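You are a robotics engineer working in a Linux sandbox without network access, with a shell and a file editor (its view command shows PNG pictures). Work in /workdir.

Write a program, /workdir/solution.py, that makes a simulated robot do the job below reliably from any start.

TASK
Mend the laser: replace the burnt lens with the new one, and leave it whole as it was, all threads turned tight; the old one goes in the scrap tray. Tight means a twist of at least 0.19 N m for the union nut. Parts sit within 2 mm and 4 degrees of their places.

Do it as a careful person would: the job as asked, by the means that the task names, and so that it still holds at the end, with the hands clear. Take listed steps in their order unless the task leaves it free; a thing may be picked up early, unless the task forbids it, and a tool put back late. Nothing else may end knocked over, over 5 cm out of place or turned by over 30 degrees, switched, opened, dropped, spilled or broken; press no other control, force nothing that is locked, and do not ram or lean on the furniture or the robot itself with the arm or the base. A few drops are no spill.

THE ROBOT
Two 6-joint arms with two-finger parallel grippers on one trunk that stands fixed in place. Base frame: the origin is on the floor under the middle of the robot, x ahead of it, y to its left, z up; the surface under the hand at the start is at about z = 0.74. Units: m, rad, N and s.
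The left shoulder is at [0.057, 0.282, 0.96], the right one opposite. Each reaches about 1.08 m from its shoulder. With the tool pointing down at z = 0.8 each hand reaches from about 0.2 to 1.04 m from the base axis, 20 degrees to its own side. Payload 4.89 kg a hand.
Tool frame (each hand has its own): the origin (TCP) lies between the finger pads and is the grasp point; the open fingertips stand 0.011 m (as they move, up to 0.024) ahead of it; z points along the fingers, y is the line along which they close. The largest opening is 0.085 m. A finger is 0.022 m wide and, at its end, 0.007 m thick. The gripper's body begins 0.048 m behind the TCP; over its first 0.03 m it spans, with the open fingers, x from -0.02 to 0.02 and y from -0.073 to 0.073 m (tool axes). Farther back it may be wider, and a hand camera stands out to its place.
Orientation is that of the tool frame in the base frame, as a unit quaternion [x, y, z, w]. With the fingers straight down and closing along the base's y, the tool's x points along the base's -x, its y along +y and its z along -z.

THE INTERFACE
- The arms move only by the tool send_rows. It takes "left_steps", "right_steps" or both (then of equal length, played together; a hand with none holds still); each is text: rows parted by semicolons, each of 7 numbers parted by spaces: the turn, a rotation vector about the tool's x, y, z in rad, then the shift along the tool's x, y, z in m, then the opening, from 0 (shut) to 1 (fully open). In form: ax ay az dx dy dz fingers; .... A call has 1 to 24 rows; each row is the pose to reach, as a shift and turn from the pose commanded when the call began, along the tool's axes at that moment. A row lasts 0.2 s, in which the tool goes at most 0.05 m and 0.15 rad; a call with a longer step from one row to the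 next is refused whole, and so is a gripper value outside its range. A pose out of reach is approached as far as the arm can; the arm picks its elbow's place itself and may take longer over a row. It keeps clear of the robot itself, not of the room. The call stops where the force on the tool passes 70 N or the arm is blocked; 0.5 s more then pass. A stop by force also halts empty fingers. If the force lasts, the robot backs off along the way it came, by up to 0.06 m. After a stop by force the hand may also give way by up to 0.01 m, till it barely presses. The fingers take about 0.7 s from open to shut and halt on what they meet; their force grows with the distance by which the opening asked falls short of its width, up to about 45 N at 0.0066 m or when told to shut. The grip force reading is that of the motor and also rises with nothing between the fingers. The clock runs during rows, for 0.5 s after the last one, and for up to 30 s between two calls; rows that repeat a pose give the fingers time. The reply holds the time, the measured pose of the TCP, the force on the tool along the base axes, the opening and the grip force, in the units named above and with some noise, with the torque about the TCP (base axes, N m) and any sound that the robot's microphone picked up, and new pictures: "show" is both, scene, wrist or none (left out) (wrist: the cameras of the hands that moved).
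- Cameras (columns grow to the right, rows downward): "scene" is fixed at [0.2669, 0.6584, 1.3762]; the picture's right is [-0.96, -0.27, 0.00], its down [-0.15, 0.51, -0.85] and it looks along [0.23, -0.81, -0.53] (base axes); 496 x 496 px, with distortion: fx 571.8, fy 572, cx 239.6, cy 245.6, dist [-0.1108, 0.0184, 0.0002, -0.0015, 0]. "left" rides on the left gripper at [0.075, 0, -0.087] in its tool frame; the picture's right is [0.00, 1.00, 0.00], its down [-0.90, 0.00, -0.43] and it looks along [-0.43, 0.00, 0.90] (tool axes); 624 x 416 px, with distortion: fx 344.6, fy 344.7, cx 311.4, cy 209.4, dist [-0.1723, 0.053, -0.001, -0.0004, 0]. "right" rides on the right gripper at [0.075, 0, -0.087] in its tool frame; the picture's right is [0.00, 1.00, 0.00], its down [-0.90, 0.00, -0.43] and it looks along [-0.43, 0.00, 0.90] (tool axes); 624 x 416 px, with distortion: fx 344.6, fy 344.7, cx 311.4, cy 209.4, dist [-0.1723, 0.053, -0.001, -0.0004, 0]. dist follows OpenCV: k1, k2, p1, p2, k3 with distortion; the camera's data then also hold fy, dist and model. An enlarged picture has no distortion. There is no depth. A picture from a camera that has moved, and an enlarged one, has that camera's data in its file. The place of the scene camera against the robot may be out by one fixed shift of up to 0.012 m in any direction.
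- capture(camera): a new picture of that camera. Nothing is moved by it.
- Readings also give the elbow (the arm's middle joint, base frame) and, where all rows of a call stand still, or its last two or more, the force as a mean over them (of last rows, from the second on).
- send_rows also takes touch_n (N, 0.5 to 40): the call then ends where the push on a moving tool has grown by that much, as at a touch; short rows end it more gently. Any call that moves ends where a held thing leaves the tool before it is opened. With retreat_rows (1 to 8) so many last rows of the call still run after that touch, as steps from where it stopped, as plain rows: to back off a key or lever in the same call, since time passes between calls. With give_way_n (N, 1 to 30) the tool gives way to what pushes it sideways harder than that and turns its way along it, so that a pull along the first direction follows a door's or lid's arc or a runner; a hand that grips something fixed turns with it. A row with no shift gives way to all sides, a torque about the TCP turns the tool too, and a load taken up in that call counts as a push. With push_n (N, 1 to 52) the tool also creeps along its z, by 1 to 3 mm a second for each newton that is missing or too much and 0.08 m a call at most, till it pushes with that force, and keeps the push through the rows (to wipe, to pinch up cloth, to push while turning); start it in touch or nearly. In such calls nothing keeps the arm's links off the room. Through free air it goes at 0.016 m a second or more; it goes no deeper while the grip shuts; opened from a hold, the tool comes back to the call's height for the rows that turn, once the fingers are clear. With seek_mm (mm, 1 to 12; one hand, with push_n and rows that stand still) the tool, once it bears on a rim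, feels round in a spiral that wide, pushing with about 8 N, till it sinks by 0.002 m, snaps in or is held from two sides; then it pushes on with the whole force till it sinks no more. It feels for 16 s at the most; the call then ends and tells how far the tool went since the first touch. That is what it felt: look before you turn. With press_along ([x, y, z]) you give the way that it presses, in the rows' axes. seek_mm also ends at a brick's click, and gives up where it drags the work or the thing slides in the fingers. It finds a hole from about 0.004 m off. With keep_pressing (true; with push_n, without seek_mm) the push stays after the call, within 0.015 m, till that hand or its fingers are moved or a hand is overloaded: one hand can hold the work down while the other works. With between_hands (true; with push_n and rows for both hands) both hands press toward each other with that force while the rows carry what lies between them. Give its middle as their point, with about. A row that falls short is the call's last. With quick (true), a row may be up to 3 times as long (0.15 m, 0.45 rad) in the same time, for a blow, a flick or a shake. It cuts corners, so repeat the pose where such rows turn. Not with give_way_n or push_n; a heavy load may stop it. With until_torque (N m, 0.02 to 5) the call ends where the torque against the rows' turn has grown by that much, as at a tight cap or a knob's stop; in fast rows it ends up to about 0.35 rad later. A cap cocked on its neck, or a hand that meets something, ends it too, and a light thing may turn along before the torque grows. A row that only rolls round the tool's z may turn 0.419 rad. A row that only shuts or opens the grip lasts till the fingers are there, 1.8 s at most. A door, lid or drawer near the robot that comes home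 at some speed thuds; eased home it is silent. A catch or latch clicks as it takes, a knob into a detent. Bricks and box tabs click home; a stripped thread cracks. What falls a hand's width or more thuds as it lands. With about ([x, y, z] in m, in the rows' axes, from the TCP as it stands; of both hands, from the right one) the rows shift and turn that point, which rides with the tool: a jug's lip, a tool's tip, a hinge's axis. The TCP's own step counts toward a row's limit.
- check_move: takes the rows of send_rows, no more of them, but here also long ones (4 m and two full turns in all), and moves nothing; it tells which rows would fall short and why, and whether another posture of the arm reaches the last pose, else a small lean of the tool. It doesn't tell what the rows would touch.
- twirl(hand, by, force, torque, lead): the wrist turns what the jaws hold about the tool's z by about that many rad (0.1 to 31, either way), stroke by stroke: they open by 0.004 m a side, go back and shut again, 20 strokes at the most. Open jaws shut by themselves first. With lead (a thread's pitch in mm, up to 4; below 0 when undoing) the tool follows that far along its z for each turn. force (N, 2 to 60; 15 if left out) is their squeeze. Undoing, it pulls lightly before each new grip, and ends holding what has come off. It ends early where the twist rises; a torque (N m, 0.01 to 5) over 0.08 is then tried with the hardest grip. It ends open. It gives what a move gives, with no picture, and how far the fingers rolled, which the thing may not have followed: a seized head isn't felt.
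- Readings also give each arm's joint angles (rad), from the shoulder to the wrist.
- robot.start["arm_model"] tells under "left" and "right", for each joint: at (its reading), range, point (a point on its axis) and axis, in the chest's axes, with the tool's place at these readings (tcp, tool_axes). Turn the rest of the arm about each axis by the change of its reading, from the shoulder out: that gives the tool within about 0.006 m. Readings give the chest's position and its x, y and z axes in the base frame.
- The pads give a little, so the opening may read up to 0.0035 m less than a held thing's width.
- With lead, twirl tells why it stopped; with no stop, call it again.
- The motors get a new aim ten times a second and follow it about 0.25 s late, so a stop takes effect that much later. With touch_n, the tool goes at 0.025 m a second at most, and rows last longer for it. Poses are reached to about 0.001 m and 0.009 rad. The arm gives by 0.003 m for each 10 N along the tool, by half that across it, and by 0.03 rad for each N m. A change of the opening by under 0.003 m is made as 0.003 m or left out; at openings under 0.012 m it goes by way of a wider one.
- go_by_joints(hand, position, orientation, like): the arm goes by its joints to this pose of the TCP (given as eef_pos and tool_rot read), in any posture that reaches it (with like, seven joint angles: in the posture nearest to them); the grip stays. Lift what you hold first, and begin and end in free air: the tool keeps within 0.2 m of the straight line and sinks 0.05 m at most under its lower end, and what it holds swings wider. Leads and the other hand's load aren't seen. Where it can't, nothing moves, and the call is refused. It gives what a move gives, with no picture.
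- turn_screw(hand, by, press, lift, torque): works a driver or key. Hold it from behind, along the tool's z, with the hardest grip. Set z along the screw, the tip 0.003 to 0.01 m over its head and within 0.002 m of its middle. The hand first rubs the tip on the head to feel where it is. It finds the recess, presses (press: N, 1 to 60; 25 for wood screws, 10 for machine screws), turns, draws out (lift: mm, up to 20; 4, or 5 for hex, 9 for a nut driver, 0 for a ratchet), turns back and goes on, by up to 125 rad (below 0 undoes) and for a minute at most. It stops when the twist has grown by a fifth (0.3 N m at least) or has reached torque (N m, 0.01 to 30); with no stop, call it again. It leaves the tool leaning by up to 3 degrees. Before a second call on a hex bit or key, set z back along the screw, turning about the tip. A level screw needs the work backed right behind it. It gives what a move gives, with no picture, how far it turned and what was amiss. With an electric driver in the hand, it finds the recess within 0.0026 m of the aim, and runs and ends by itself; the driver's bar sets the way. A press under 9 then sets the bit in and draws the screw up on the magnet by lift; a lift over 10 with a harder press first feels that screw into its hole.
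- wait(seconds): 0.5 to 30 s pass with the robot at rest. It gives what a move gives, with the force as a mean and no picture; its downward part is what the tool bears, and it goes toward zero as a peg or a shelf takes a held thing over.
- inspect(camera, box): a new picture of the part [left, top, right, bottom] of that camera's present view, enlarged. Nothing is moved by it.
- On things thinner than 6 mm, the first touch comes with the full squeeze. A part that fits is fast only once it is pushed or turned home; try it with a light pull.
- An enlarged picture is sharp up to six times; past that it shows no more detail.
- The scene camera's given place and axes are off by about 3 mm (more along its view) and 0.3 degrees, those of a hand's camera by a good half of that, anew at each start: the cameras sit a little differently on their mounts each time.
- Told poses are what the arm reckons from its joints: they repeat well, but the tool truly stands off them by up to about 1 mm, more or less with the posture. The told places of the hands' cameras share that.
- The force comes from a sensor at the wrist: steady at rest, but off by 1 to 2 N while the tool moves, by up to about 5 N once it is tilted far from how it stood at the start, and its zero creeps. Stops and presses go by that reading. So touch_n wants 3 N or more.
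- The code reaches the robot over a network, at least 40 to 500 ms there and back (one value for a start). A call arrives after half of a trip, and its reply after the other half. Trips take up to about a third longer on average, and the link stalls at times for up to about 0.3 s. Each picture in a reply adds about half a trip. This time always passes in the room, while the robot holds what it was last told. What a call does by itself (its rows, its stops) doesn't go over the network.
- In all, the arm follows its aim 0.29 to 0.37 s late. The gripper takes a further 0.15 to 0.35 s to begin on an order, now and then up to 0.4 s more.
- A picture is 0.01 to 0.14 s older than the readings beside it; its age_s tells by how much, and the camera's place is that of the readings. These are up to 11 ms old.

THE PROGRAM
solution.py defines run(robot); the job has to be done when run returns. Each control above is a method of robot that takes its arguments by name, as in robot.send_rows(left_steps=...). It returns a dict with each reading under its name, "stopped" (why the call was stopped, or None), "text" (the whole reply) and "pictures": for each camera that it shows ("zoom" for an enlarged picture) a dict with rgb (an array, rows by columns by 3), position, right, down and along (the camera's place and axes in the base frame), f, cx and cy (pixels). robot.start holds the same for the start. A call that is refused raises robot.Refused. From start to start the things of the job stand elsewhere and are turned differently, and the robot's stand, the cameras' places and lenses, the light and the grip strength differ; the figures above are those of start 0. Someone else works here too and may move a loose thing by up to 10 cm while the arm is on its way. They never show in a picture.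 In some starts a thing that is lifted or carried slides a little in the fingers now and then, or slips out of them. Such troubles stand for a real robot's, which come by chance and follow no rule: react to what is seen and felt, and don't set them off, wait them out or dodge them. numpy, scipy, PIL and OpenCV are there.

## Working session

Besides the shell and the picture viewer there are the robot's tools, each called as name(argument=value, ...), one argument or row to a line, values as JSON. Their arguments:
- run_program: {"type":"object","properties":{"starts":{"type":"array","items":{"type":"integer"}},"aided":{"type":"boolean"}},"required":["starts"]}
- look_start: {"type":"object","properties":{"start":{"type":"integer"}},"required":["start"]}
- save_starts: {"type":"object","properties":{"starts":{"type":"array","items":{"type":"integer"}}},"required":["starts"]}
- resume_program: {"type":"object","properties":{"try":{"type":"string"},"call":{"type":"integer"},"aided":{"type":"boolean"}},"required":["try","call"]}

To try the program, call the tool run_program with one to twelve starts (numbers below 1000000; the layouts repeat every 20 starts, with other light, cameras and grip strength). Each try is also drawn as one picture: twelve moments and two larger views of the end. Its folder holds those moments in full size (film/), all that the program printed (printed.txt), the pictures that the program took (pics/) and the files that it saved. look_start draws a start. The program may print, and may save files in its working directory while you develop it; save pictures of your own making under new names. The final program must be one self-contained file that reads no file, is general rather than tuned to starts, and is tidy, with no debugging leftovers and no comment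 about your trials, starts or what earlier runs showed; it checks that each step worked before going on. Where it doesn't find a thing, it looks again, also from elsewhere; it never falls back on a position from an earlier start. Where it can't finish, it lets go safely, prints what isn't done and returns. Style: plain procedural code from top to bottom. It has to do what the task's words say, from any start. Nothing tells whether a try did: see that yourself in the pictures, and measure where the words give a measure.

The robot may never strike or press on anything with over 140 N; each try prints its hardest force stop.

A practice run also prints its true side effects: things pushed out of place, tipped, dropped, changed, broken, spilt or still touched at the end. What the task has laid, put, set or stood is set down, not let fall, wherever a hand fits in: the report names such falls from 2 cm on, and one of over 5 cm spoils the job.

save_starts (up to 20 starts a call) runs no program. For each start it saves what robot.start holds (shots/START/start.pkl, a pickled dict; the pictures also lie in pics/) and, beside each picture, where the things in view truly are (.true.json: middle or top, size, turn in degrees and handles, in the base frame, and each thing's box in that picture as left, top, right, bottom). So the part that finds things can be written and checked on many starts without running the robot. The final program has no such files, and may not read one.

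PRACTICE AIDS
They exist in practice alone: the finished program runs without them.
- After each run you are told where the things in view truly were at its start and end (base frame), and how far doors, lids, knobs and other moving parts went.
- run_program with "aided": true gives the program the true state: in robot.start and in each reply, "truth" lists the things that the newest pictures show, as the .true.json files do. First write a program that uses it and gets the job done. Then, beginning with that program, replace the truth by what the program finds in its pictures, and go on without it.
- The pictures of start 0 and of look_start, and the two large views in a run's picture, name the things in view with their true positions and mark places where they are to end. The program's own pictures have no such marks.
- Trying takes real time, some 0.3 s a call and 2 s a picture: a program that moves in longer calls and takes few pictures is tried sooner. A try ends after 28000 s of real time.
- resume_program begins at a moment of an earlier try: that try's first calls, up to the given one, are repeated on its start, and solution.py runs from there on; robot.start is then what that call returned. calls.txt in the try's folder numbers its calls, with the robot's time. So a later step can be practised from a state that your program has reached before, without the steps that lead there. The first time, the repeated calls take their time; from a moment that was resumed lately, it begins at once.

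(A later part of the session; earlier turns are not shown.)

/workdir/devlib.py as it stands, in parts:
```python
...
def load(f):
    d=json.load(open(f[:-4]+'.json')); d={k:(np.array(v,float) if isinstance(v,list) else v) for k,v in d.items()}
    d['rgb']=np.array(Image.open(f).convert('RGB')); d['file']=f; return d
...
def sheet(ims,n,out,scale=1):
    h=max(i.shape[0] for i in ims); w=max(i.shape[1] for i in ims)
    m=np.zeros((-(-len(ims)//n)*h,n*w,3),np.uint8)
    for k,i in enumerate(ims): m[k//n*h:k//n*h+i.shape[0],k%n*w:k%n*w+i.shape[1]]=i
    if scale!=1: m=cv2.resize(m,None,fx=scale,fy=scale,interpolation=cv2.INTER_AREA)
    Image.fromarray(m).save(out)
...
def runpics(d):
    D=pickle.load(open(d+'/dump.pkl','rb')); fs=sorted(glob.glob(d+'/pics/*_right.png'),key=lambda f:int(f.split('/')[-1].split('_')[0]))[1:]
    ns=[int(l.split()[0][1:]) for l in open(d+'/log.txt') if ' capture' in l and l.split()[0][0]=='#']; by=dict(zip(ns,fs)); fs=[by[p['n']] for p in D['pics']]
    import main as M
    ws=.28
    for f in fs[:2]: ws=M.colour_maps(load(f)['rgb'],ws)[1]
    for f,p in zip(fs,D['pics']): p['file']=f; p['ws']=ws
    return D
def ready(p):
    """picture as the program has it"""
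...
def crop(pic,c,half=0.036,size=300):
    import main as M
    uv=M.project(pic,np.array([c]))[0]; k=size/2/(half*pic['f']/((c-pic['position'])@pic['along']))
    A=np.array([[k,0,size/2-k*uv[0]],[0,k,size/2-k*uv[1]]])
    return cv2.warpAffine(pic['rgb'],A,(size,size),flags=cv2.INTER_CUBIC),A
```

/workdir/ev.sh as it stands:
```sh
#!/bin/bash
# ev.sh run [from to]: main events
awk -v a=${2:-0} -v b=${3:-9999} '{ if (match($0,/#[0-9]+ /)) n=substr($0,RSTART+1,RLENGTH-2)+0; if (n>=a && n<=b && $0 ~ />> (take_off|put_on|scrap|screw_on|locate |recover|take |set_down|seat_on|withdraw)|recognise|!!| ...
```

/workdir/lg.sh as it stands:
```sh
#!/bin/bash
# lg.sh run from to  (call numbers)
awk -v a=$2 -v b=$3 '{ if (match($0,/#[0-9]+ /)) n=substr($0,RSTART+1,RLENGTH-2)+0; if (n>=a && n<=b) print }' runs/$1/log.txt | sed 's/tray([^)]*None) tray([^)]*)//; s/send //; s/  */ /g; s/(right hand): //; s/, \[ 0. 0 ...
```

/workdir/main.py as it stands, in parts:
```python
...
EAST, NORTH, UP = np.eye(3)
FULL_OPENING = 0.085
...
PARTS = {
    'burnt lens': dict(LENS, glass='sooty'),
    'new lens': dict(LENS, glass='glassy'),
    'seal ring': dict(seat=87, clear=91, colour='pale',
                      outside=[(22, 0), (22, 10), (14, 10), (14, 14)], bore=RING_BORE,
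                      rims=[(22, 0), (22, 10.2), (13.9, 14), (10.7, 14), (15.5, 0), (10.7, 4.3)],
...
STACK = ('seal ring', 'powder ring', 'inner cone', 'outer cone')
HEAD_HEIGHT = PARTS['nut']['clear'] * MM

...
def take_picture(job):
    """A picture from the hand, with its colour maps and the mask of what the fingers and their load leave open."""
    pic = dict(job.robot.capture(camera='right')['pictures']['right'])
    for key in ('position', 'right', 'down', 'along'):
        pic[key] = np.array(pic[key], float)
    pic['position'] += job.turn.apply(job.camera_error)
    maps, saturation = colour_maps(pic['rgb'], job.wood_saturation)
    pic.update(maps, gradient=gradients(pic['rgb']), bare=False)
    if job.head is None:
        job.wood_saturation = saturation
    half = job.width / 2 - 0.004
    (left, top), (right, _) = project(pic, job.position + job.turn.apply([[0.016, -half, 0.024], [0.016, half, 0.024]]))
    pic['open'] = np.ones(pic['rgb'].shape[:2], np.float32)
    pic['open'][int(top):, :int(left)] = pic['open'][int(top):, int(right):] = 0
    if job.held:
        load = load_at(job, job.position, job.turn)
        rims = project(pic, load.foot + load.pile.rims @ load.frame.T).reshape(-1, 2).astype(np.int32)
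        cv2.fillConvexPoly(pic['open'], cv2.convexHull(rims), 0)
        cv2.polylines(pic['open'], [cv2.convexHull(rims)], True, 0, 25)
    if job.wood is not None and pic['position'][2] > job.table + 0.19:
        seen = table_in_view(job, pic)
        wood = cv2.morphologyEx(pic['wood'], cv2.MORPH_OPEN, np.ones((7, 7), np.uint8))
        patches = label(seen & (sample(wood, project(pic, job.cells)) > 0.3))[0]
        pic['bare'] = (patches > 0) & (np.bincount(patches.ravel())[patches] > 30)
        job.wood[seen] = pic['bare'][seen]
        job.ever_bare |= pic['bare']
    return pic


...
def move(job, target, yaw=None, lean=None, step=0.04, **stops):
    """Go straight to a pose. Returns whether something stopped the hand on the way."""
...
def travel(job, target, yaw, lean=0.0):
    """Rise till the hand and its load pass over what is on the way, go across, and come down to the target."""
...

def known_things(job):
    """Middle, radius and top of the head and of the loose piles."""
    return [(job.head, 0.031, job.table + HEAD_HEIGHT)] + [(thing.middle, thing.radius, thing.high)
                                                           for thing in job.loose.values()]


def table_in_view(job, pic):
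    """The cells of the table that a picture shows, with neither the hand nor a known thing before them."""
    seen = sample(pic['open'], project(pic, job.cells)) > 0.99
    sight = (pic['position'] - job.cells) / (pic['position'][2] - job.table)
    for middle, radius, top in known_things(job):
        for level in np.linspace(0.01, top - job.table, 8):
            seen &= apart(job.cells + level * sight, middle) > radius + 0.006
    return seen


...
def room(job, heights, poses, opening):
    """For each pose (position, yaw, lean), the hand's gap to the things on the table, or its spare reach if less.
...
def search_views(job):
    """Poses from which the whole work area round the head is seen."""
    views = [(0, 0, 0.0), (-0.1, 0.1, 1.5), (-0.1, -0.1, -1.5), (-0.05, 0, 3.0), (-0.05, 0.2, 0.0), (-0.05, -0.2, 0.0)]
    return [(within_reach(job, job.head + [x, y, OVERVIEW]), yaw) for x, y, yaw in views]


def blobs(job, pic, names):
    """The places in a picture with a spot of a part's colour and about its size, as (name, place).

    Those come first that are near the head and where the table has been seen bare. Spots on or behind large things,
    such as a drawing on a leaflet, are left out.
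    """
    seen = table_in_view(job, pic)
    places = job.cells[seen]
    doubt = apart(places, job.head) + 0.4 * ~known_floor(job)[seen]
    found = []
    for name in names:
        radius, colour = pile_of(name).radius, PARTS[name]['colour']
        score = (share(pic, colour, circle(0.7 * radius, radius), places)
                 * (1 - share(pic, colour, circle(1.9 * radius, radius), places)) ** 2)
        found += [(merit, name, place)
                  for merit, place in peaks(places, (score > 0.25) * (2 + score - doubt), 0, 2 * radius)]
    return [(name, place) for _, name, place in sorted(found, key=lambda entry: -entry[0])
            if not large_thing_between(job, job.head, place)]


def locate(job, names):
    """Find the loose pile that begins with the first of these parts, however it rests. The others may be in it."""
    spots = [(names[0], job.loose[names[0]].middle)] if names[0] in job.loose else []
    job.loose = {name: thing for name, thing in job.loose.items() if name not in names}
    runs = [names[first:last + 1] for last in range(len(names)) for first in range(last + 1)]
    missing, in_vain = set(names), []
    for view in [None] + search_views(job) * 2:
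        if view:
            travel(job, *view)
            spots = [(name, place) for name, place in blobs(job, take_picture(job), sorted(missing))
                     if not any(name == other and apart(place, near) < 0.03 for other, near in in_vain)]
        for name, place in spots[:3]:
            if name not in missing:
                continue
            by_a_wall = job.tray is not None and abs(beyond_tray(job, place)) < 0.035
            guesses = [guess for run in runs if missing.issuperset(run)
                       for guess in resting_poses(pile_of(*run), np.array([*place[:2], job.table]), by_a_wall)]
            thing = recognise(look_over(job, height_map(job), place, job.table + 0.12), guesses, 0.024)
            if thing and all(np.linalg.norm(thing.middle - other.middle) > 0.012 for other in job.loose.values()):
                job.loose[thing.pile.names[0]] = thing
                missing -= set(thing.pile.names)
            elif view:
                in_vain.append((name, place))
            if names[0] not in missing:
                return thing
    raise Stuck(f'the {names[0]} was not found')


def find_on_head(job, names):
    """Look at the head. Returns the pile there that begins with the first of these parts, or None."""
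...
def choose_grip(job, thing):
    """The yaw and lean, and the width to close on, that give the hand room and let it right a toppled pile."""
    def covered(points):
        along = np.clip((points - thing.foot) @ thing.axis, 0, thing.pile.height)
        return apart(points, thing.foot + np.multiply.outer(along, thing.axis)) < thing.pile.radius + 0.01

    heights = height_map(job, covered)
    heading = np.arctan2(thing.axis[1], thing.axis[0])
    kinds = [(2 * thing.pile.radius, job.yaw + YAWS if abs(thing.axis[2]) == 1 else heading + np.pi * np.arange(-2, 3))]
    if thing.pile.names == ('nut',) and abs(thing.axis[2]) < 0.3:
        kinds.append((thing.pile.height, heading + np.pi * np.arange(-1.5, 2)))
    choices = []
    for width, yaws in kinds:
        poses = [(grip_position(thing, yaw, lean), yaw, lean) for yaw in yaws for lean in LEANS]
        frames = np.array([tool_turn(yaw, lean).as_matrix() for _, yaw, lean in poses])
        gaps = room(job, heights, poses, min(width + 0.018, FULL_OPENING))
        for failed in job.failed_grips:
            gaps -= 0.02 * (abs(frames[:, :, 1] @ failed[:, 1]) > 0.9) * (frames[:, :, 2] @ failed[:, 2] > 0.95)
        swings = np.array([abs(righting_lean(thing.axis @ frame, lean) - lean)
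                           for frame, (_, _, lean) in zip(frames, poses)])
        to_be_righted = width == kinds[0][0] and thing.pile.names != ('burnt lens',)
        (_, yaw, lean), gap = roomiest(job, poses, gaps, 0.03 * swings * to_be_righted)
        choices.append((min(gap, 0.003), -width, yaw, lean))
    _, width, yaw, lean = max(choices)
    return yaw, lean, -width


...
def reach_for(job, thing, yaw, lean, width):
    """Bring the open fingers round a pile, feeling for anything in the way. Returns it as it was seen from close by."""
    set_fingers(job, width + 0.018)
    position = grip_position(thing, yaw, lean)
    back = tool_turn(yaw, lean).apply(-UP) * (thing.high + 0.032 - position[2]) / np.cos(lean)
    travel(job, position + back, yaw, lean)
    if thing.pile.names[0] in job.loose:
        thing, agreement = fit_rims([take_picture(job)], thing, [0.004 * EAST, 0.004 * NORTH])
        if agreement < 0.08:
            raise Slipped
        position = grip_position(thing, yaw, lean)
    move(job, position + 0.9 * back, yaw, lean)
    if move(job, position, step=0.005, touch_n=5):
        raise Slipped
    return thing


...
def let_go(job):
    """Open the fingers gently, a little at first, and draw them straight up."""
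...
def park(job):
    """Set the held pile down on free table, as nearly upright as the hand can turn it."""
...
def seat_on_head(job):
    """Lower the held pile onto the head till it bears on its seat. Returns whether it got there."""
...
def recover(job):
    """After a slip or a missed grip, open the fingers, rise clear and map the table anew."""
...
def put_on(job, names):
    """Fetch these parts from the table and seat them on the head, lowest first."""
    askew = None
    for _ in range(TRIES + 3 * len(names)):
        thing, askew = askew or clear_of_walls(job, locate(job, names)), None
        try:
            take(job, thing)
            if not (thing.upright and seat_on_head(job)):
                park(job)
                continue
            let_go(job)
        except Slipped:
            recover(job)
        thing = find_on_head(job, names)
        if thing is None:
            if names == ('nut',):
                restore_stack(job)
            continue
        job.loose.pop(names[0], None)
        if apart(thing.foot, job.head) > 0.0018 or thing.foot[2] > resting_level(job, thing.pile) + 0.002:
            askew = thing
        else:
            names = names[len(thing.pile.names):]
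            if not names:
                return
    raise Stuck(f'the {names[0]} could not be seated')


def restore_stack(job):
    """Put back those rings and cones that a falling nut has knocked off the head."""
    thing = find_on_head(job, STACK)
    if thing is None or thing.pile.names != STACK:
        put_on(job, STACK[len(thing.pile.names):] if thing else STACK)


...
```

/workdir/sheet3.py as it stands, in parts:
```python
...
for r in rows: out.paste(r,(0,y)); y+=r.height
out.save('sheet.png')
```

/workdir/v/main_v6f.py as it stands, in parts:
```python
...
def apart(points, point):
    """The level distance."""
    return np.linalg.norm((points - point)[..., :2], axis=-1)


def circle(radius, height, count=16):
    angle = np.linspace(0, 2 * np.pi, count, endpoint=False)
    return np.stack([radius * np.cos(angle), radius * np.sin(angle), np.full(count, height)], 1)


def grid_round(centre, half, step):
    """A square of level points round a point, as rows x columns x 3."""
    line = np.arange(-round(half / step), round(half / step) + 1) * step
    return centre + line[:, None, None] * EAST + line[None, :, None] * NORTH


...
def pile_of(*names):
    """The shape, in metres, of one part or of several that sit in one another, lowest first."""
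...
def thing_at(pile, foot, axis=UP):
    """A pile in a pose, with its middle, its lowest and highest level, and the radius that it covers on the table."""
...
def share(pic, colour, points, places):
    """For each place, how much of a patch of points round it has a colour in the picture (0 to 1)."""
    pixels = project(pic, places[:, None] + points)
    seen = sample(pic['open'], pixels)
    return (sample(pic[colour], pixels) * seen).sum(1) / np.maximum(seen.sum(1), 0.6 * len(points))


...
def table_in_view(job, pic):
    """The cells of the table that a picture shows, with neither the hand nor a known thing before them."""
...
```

```bash
cd /workdir && ./ev.sh 043_start2119 480 900 | grep -v '>> recover\|!! take\|>> locate\|>> take \|None merit\|out of reach' | cut -c1-130 | head -50; sed -n '1026,1052p' runs/043_start2119/log.txt | sed 's/  */ /g' | cut -c1-170; python - <<'E'
import devlib as L,numpy as np,cv2
D=L.runpics('runs/043_start2119')
ims=[]
for k in (38,39,46,47,53,54):
    p=D['pics'][k-1]; im=L.load(p['file'])['rgb'].copy(); cv2.putText(im,str(k),(5,25),0,.9,(0,255,0),2); ims.append(im)
L.sheet(ims,3,'sheet.png',.85)
E
```

```text
486 << recognise n18 <seal foot [661.8 217.2 765.7] tilt 104 hd -177> merit 0.165 pic121
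486 << choose_grip (0.059, 0.000, 0.044)
493 !! reach_for Slipped 
519 << recognise n285 <powder foot [510.5 119.2 765.8] tilt 180 hd -180> merit 0.151 pic130
526 << recognise n117 <inner+outer foot [541.6 131.8 769. ] tilt 121 hd 36> merit 0.193 pic132
552 << recognise n18 <seal foot [662.9 217. 761.4] tilt 104 hd -177> merit 0.154 pic139
552 << choose_grip (0.054, 0.375, 0.044)
557 !! reach_for Slipped 
583 << recognise n285 <seal+powder foot [513.1 116. 745.5] tilt 15 hd 121> merit 0.126 pic148
583 << choose_grip (-1.038, 0.750, 0.044)
587 !! reach_for Slipped 
603 << recognise n285 <seal+powder foot [509.9 119.4 747. ] tilt 0 hd 0> merit 0.097 pic154
603 << choose_grip (-1.799, 0.375, 0.044)
609 !! reach_for Slipped 
625 << recognise n285 <seal+powder foot [512. 116.2 745. ] tilt 13 hd 113> merit 0.121 pic160
625 << choose_grip (-1.164, 0.000, 0.044)
631 !! reach_for Slipped 
647 << recognise n285 <seal+powder foot [512.4 116. 744.4] tilt 13 hd 116> merit 0.124 pic166
647 << choose_grip (-1.109, -0.375, 0.044)
653 !! reach_for Slipped 
669 << recognise n285 <powder foot [509.6 119.1 765.2] tilt 168 hd 17> merit 0.154 pic172
678 << recognise n117 <inner+outer foot [543.3 132.5 768.7] tilt 121 hd 38> merit 0.198 pic175
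709 << recognise n18 <seal foot [663.9 216.1 757.6] tilt 104 hd -177> merit 0.171 pic184
709 << choose_grip (0.058, 0.750, 0.044)
714 !! reach_for Slipped 
740 << recognise n285 <powder foot [510.4 119.3 765.6] tilt 180 hd -180> merit 0.159 pic193
747 << recognise n117 <inner+outer foot [543.3 132.5 769. ] tilt 121 hd 38> merit 0.198 pic195
791 << recognise n50 <seal foot [546.7 34.3 754.1] tilt 180 hd -180> merit 0.214 pic207
791 << choose_grip (0.601, -0.375, 0.044)
800 >> set_down [440.7 203.2 739.9] -0.300 -0.374
816 << recognise n285 <seal foot [438.7 202.9 753.9] tilt 180 hd -180> merit 0.255 pic210
816 << choose_grip (0.901, 0.750, 0.044)
825 >> set_down [395.7 -51.8 739.9] -0.899 -0.750
841 << recognise n285 <seal foot [402.5 -57.7 761.8] tilt 90 hd 129> merit 0.223 pic213
841 << choose_grip (-0.897, 0.750, 0.044)
850 >> set_down [530.7 218.2 739.9] 2.403 -0.750
868 << recognise n285 <seal foot [530. 217.6 739.9] tilt 0 hd 0> merit 0.184 pic217
868 << choose_grip (0.899, 0.000, 0.044)
878 >> seat_on_head 
884 << seat_on_head False
884 >> set_down [440.7 203.2 739.9] 0.899 0.001
893 !! put_on Stuck the seal ring could not be seated
893 >> withdraw 
 << recognise n285 <seal+powder foot [512.4 116. 744.4] tilt 13 hd 116> merit 0.124 pic166 cpu5.3
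 << locate <seal+powder foot [512.4 116. 744.4] tilt 13 hd 116> cpu5.5
 >> clear_of_walls <seal+powder foot [512.4 116. 744.4] tilt 13 hd 116>
 << clear_of_walls <seal+powder foot [512.4 116. 744.4] tilt 13 hd 116> cpu0.0
 >> take <seal+powder foot [512.4 116. 744.4] tilt 13 hd 116>
 << choose_grip (-1.109, -0.375, 0.044) cpu0.0
 >> reach_for <seal+powder foot [512.4 116. 744.4] tilt 13 hd 116> -1.109 -0.375 0.044
 #648 t1235.1 send n2 p [510.2 118.3 939.8] F [-0.5, -0.1, 0.5] Tz 0.0 w 0.0624 g 0.1 
 #649 t1238.1 send n10 p [520.1 100.5 930.2] F [-0.5, 1.2, -0.9] Tz 0.02 w 0.0624 g 0.1 
 #650 t1239.9 send n4 p [521.4 101.9 813.7] F [0.0, 5.4, 20.5] Tz -0.02 w 0.0713 g 5.6 
 TRUTH new(501, 74, 800, 25)
 #651 capture taken
 TRUTH new(502, 72, 805, 18)
 << fit_rims (<seal+powder foot [512.6 114.5 744.4] tilt 13 hd 116>, 0.230)
 #652 t1241.7 send n1 p [519.7 100.6 810.3] F [-2.4, 3.4, 27.2] Tz -0.12 w 0.0721 g 5.3 
 TRUTH new(503, 71, 808, 14)
 #653 t1243.0 send {'touch_n': 5} n8 p [521.4 101. 812. ] F [2.7, 2.5, 6.7] Tz 0.02 w 0.0697 g 1.0 stopped in row 2 (right hand): the force on the tool changed by as much
 TRUTH new(507, 73, 791, 38)
 !! reach_for Slipped 
 !! take Slipped 
 >> recover 
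 #654 t1245.5 send n2 p [523.3 101.7 816. ] F [3.1, 3.2, 10.3] Tz 0.07 w 0.0775 g 0.2 
 TRUTH new(503, 73, 794, 34)
 #655 t1246.8 send n2 p [523.5 101.6 816. ] F [3.3, 3.0, 10.2] Tz 0.07 w 0.0775 g 0.0 
 #656 t1249.3 send n3 p [519.8 100.2 927.6] F [-0.1, 1.2, -1.2] Tz 0.03 w 0.074 g 0.1 
 TRUTH new(556, 81, 740, 180) seal(546, 35, 737, 170)
 #657 t1252.1 send n9 p [ 478.6 63.5 1067.8] F [-0.3, 0.4, -0.2] Tz -0.01 w 0.074 g 0.2 
```

View /workdir/sheet.png

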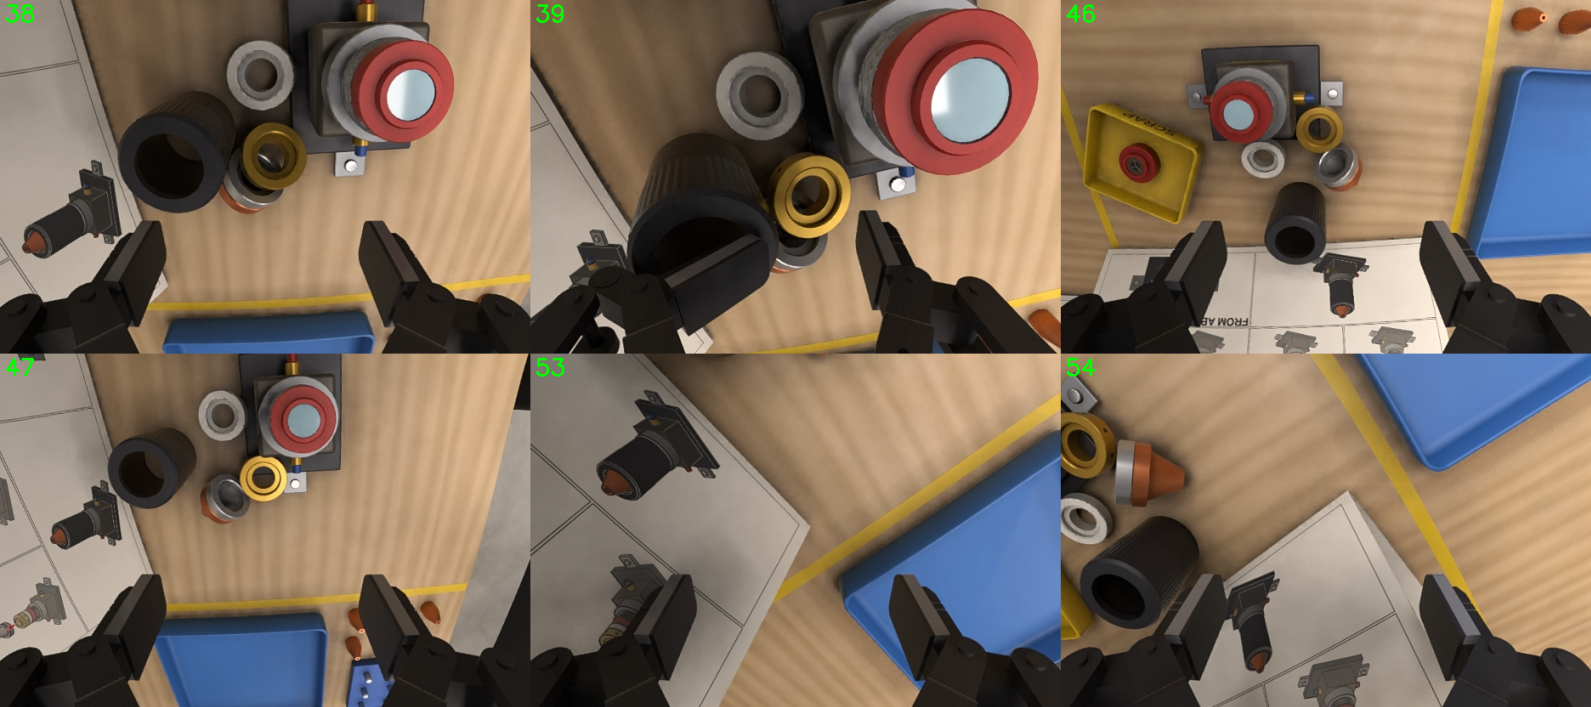

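```bash
cd /workdir
./lg.sh 043_start2119 180 250 260 | grep -v '^ *#\|TRUTH\|fit_rims' | head -40; cat > t36.py <<'E'
import devlib as L,numpy as np,cv2,main as M
from types import SimpleNamespace
D=L.runpics('runs/043_start2119'); job=SimpleNamespace(**D['job'])
ims=[]
for k,p in enumerate(D['pics'][35:54],36):
    if p['position'][2]<1.0: continue
    q=L.ready(p); place=np.array([[.543,.062,job.table]])
    job.loose={'nut':M.thing_at(M.pile_of('nut'),np.array([.594,.099,.74]))}
    seen=M.table_in_view(job,q); i=np.unravel_index(M.apart(job.cells,place[0]).argmin(),seen.shape)
    pl=M.grid_round(place[0],.015,.005).reshape(-1,3); r=.022
    a=M.share(q,'pale',M.circle(.7*r,r),pl); b=M.share(q,'pale',M.circle(1.9*r,r),pl); s=a*(1-b)**2; j=s.argmax()
    print(k,p['position'].round(2),'seen',seen[i],'in',a[j].round(2),'out',b[j].round(2),'score',s[j].round(2),pl[j].round(3))
    c,A=L.crop(q,place[0],.09,300); m=cv2.warpAffine(q['pale'],A,(300,300)); ims+=[c,np.dstack([(m*255).astype(np.uint8)]*3)]
L.sheet(ims[:10],4,'sheet.png')
E
python t36.py
```

```text
 << recognise n1 <new foot [480. 64.3 814.9] tilt 0 hd 0> merit 0.199 pic35
 << find_on_head <new foot [480. 64.3 814.9] tilt 0 hd 0>
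>> put_on (seal ring, powder ring, inner cone, outer cone)
 >> locate (seal ring, powder ring, inner cone, outer cone)
 << blobs list46
 << recognise n285 <seal+powder foot [540.7 118. 749.4] tilt 19 hd -105> merit 0.116 pic38
 << locate <seal+powder foot [540.7 118. 749.4] tilt 19 hd -105>
 >> clear_of_walls <seal+powder foot [540.7 118. 749.4] tilt 19 hd -105>
 << clear_of_walls <seal+powder foot [540.7 118. 749.4] tilt 19 hd -105>
 >> take <seal+powder foot [540.7 118. 749.4] tilt 19 hd -105>
 << choose_grip (1.311, 0.000, 0.044)
 >> reach_for <seal+powder foot [540.7 118. 749.4] tilt 19 hd -105> 1.311 0.000 0.044
 !! reach_for Slipped 
 !! take Slipped 
 >> recover 
 << spot_tray ([547.5 -76. 739.9], 1.090)
 >> find_on_head (seal ring, powder ring, inner cone, outer cone)
 << recognise n4 None merit 0.000 pic42
 >> locate (seal ring, powder ring, inner cone, outer cone)
 << recognise n285 <inner+outer foot [541.6 132.4 768.1] tilt 120 hd 35> merit 0.178 pic44
 << blobs list26
 << recognise n54 <powder foot [511.3 119.5 764.4] tilt 180 hd -180> merit 0.156 pic47
 << blobs ((seal ring, [470.7 143.2 739.9]), (seal ring, [640.7 143.2 739.9]), (seal ring, [650.7 228.2 739.9]), (seal ring, [470.7 23.2 739.9]), (seal ring, [240.7 158.2 739.9]), (seal ring, [330.7 413.2 739.9]))
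 << recognise n18 None merit 0.000 pic50
 << recognise n18 None merit 0.000 pic52
 << recognise n18 <seal foot [660.3 216.3 763.8] tilt 105 hd -177> merit 0.153 pic54
 << locate <seal foot [660.3 216.3 763.8] tilt 105 hd -177>
 >> clear_of_walls <seal foot [660.3 216.3 763.8] tilt 105 hd -177>
 << clear_of_walls <seal foot [660.3 216.3 763.8] tilt 105 hd -177>
 >> take <seal foot [660.3 216.3 763.8] tilt 105 hd -177>
 << choose_grip (0.056, 0.000, 0.044)
 >> reach_for <seal foot [660.3 216.3 763.8] tilt 105 hd -177> 0.056 0.000 0.044
36 [0.48 0.06 1.07] seen False in 1.0 out 0.07 score 0.87 [0.543 0.062 0.74 ]
40 [0.48 0.06 1.07] seen False in 1.0 out 0.06 score 0.88 [0.543 0.062 0.74 ]
45 [0.48 0.06 1.07] seen False in 1.0 out 0.07 score 0.87 [0.543 0.062 0.74 ]
48 [0.38 0.16 1.07] seen False in 0.93 out 0.13 score 0.71 [0.543 0.062 0.74 ]
```

View /workdir/sheet.png

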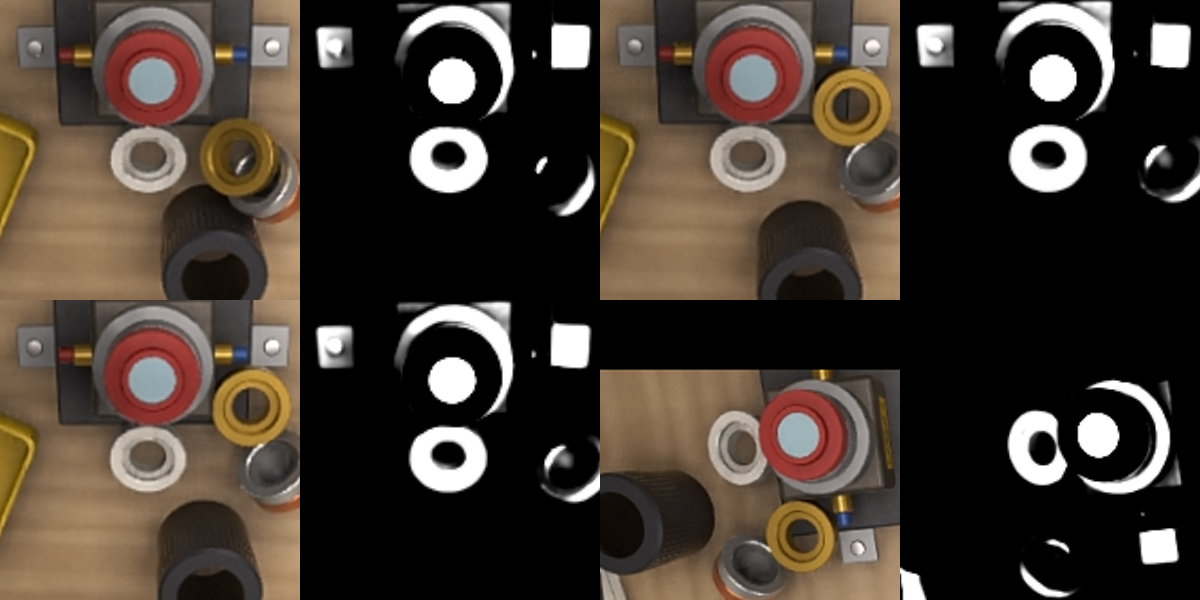

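```bash
cd /workdir && python - <<'E'
s=open('main.py').read()
def rep(a,b):
    global s
    assert s.count(a)==1,a; s=s.replace(a,b)
rep('''def known_things(job):
    """Middle, radius and top of the head and of the loose piles."""
    return [(job.head, 0.031, job.table + HEAD_HEIGHT)] + [''','''def known_things(job, head_height=HEAD_HEIGHT):
    """Middle, radius and top of the head and of the loose piles."""
    return [(job.head, 0.031, job.table + head_height)] + [''')
rep('def table_in_view(job, pic):','def table_in_view(job, pic, head_height=HEAD_HEIGHT):')
rep('''    for middle, radius, top in known_things(job):
        for level in''','''    for middle, radius, top in known_things(job, head_height):
        for level in''')
rep('''def blobs(job, pic, names):
    """The places in a picture with a spot of a part's colour and about its size, as (name, place).
''','''def blobs(job, pic, names, least):
    """The places in a picture with a spot of a part's colour and size that scores over a least, as (name, place).
''')
rep('''    seen = table_in_view(job, pic)
    places = job.cells[seen]
''','''    seen = table_in_view(job, pic, min(pile_of(name).clear for name in names))
    places = job.cells[seen]
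''')
rep('(score > 0.25) * (2 + score - doubt)','(score > least) * (2 + score - doubt)')
rep('''    for view in [None] + search_views(job) * 2:
        if view:
            travel(job, *view)
            spots = [(name, place) for name, place in blobs(job, take_picture(job), sorted(missing))
''','''    # Plain spots are sought from all sides before doubtful ones, which may be the corner of a sheet.
    for view, least in [(None, 0)] + [(view, least) for least in (0.5, 0.25, 0.25) for view in search_views(job)]:
        if view:
            travel(job, *view)
            spots = [(name, place) for name, place in blobs(job, take_picture(job), sorted(missing), least)
''')
rep('''        gaps = room(job, heights, poses, min(width + 0.018, FULL_OPENING))
        for failed in job.failed_grips:
            gaps -= 0.02 * (abs(frames[:, :, 1] @ failed[:, 1]) > 0.9) * (frames[:, :, 2] @ failed[:, 2] > 0.95)
''','''        failures = sum((abs(frames[:, :, 1] @ failed[:, 1]) > 0.9) * (frames[:, :, 2] @ failed[:, 2] > 0.95)
                       for failed in job.failed_grips)
        gaps = room(job, heights, poses, min(width + 0.018, FULL_OPENING)) - 0.03 * failures / (failures + 0.5)
''')
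rep('''    travel(job, position + back, yaw, lean)
    if thing.pile.names[0] in job.loose:
        thing, agreement''','''    loose = thing.pile.names[0] in job.loose
    travel(job, position + back + 0.08 * loose * UP, yaw, lean)
    if loose:
        if move(job, position + back, yaw, lean, step=0.005, touch_n=5):
            raise Slipped
        thing, agreement''')
rep('''            if not (thing.upright and seat_on_head(job)):
                park(job)
                continue
            let_go(job)
        except Slipped:
            recover(job)
        thing = find_on_head(job, names)
        if thing is None:
            if names == ('nut',):
                restore_stack(job)
            continue
''','''            if not thing.upright:
                park(job)
                continue
            if seat_on_head(job):
                let_go(job)
            else:
                park(job)
        except Slipped:
            recover(job)
        thing = find_on_head(job, names)
        if thing is None:
            restore(job, BENEATH.get(names[0]))
            continue
''')
rep('''def restore_stack(job):
    """Put back those rings and cones that a falling nut has knocked off the head."""
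    thing = find_on_head(job, STACK)
    if thing is None or thing.pile.names != STACK:
        put_on(job, STACK[len(thing.pile.names):] if thing else STACK)
''','''def restore(job, names):
    """Put back those of these fitted parts that have been knocked off the head."""
    thing = find_on_head(job, names)
    missing = names[len(thing.pile.names):] if thing else names
    if missing:
        put_on(job, missing)
''')
rep('''            restore(job, BENEATH.get(names[0]))
''','''            if names[0] in BENEATH:
                restore(job, BENEATH[names[0]])
''')
rep('''HEAD_HEIGHT = PARTS''','''BENEATH = {'seal ring': ('new lens',), 'nut': STACK}
HEAD_HEIGHT = PARTS''')
open('main.py','w').write(s)
E
awk 'length>120' main.py; grep -ln restore_stack *.py; cp main.py v/main_v6g.py
cat > t37.py <<'E'
import devlib as L,numpy as np,glob,main as M
from types import SimpleNamespace
for d in sorted(glob.glob('runs/039_*')+glob.glob('runs/042_*')):
    D=L.runpics(d); job=SimpleNamespace(**D['job']); p=D['pics'][7]; q=L.ready(p); job.loose={}
    c=np.array(D['pics'][9]['full']['new lens']['centre']); c[2]=job.table
    pl=M.grid_round(c,.015,.005).reshape(-1,3); r=.022
    s=M.share(q,'red',M.circle(.7*r,r),pl)*(1-M.share(q,'red',M.circle(1.9*r,r),pl))**2
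    print(d[5:],round(p['position'][2],2),s.max().round(2),[int(M.apart(x,c)*1000) for n,x in M.blobs(job,q,['new lens'],.5)],end=' | ')
E
python t37.py
```

```text
main_try.py
solution.py
039_start200 1.07 1.0 [4] | 039_start201 1.07 1.0 [4] | 039_start202 1.07 1.0 [7] | 039_start203 1.07 1.0 [4] | 039_start204 1.07 1.0 [2] | 039_start205 1.07 1.0 [3] | 039_start206 1.07 1.0 [7] | 039_start207 1.07 1.0 [4] | 039_start208 1.07 1.0 [5] | 039_start209 1.07 0.95 [1] | 039_start210 1.07 1.0 [5] | 039_start211 1.07 1.0 [6] | 042_start115 1.07 1.0 [3] | 042_start117 1.07 0.0 [] | 042_start119 1.07 1.0 [5] | 042_start121 1.07 1.0 [5] | 
```

```bash
cd /workdir && ls && cmp solution.py v/final_v6e.py && echo same && cmp main.py v/main_v6g.py && echo same2 && cat drop.py && cat odd.sh && cat ev.sh && wc -l main.py
```

```text
__pycache__
a.png
dev.py
devlib.py
drop.py
e.sh
edge.py
edge_sum.py
ev.sh
hack1.py
hang.py
heat.py
intray.py
lg.sh
lib.py
main.py
main_try.py
mont.py
o.png
odd.sh
p1.py
pics
poses020.pkl
prof.py
rel.py
runs
s112.png
sheet.png
sheet2.py
sheet3.py
shots
solution.py
start0
stub.py
summ.py
t1.py
t10.py
t11.py
t12.py
t13.py
t14.py
t2.py
t20.py
t21.py
t22.py
t23.pkl
t23.py
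t23.txt
t24.py
t25.py
t26.py
t27.py
t28.py
t29.py
t3.py
t30.pkl
t30.py
t31.py
t32.py
t33.py
t34.py
t35.py
t36.py
t37.py
t4.py
t5.py
t6.py
t7.py
t8.py
t9.py
v
vis.py
same
same2
"""development only: lets go of a carried part once, to practise the recovery. start = 1000*(phase+1) + anything"""
import sys,os,numpy as np
sys.path.insert(0,'/workdir')
import dev
PH=[('nut',0),('seal ring',0),('burnt lens',0),('new lens',1),('seal ring',1),('nut',1)]
def patch(spy):
    M=dev.M; start=int(os.getcwd().split('start')[-1].split('_')[0]); rng=np.random.default_rng(start)
    if 7000<=start<10000: return topple(spy,start,rng)
    if not 1000<=start<7000: return
    name,late=PH[start//1000-1]; st=dict(late=0,done=False,k=int(rng.integers(0,2))+(1 if late else 0))
    po=M.put_on
    def put_on(job,names): st['late']=1; return po(job,names)
    M.put_on=put_on
    orig=spy.__getattr__('send_rows')
    def send_rows(**kw):
        job=dev.S.get('job')
        if job and job.held and not st['done'] and job.held.pile.names[0]==name and st['late']==late and 'touch_n' not in kw:
            rows=[r.split() for r in kw['right_steps'].split(';')]
            if np.linalg.norm(np.array(rows[-1][3:6],float))>0.012:
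                st['k']-=1
                if st['k']<0:
                    st['done']=True; j=int(rng.integers(0,len(rows))); rows=rows[:j+2]; rows+=[list(rows[-1]) for _ in range(9)]
                    for i in range(j,j+5): rows[i][6]='%.4f'%min((job.width+0.005)/0.085,1)
                    dev.log('INJECT',name,late,'row',j); kw['right_steps']=';'.join(' '.join(r) for r in rows[:24])
                    r=orig(**kw); r['stopped']='injected'; return r
        return orig(**kw)
    spy.send_rows=send_rows
def topple(spy,start,rng):
    M=dev.M; name=['nut','seal ring','new lens'][start//1000-7]; st={}
    def wrap(fn):
        def w(job,*a):
            if job.held.pile.names[0]!=name or st: return fn(job,*a)
            st['done']=1; lean=(rng.choice([-1,1]) if name=='seal ring' else -1)*{'nut':1.1,'seal ring':.7,'new lens':1.15}[name]
            M.travel(job,[*job.aim[:2],max(job.aim[2],job.table+.12)],job.yaw)
            place,yaw=M.parking_pose(job,lean) or M.parking_pose(job,lean*.75); h={'nut':.015,'seal ring':rng.uniform(.01,.05),'new lens':rng.uniform(.06,.12)}[name]
            M.travel(job,M.position_for(job,place+h*M.UP,yaw,lean),yaw,lean); dev.log('INJECT topple',name,h)
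            job.held=None; M.set_fingers(job,job.width+.006); M.set_fingers(job,.085); raise M.Slipped
        return w
    M.park=wrap(M.park); M.seat_on_head=wrap(M.seat_on_head)
def run(robot): dev.run(robot,patch)
#!/bin/bash
# odd.sh RUN: unusual events per start
for d in runs/$1_start*; do echo "== ${d#runs/} $(tail -1 $d/calls.txt | cut -d' ' -f1-2) $(tr '\n' ' ' < $d/printed.txt | cut -c1-110)"; ./ev.sh ${d#runs/} 0 9999 110 | grep -E '!!|heard|False|passed|blocked|recover' | cut -c1-90 | head -${2:-6}; done
#!/bin/bash
# ev.sh run [from to]: main events
awk -v a=${2:-0} -v b=${3:-9999} '{ if (match($0,/#[0-9]+ /)) n=substr($0,RSTART+1,RLENGTH-2)+0; if (n>=a && n<=b && $0 ~ />> (take_off|put_on|scrap|screw_on|locate |recover|take |set_down|seat_on|withdraw)|recognise|!!|INJECT|choose_grip|heard|seat_on_head|set_down False|passed|blocked|out of reach/) print n, $0 }' runs/$1/log.txt | sed 's/  */ /g; s/ cpu[0-9.]*//; s/#[0-9]* t.* w / w /' | cut -c1-${4:-140}
1208 main.py
```

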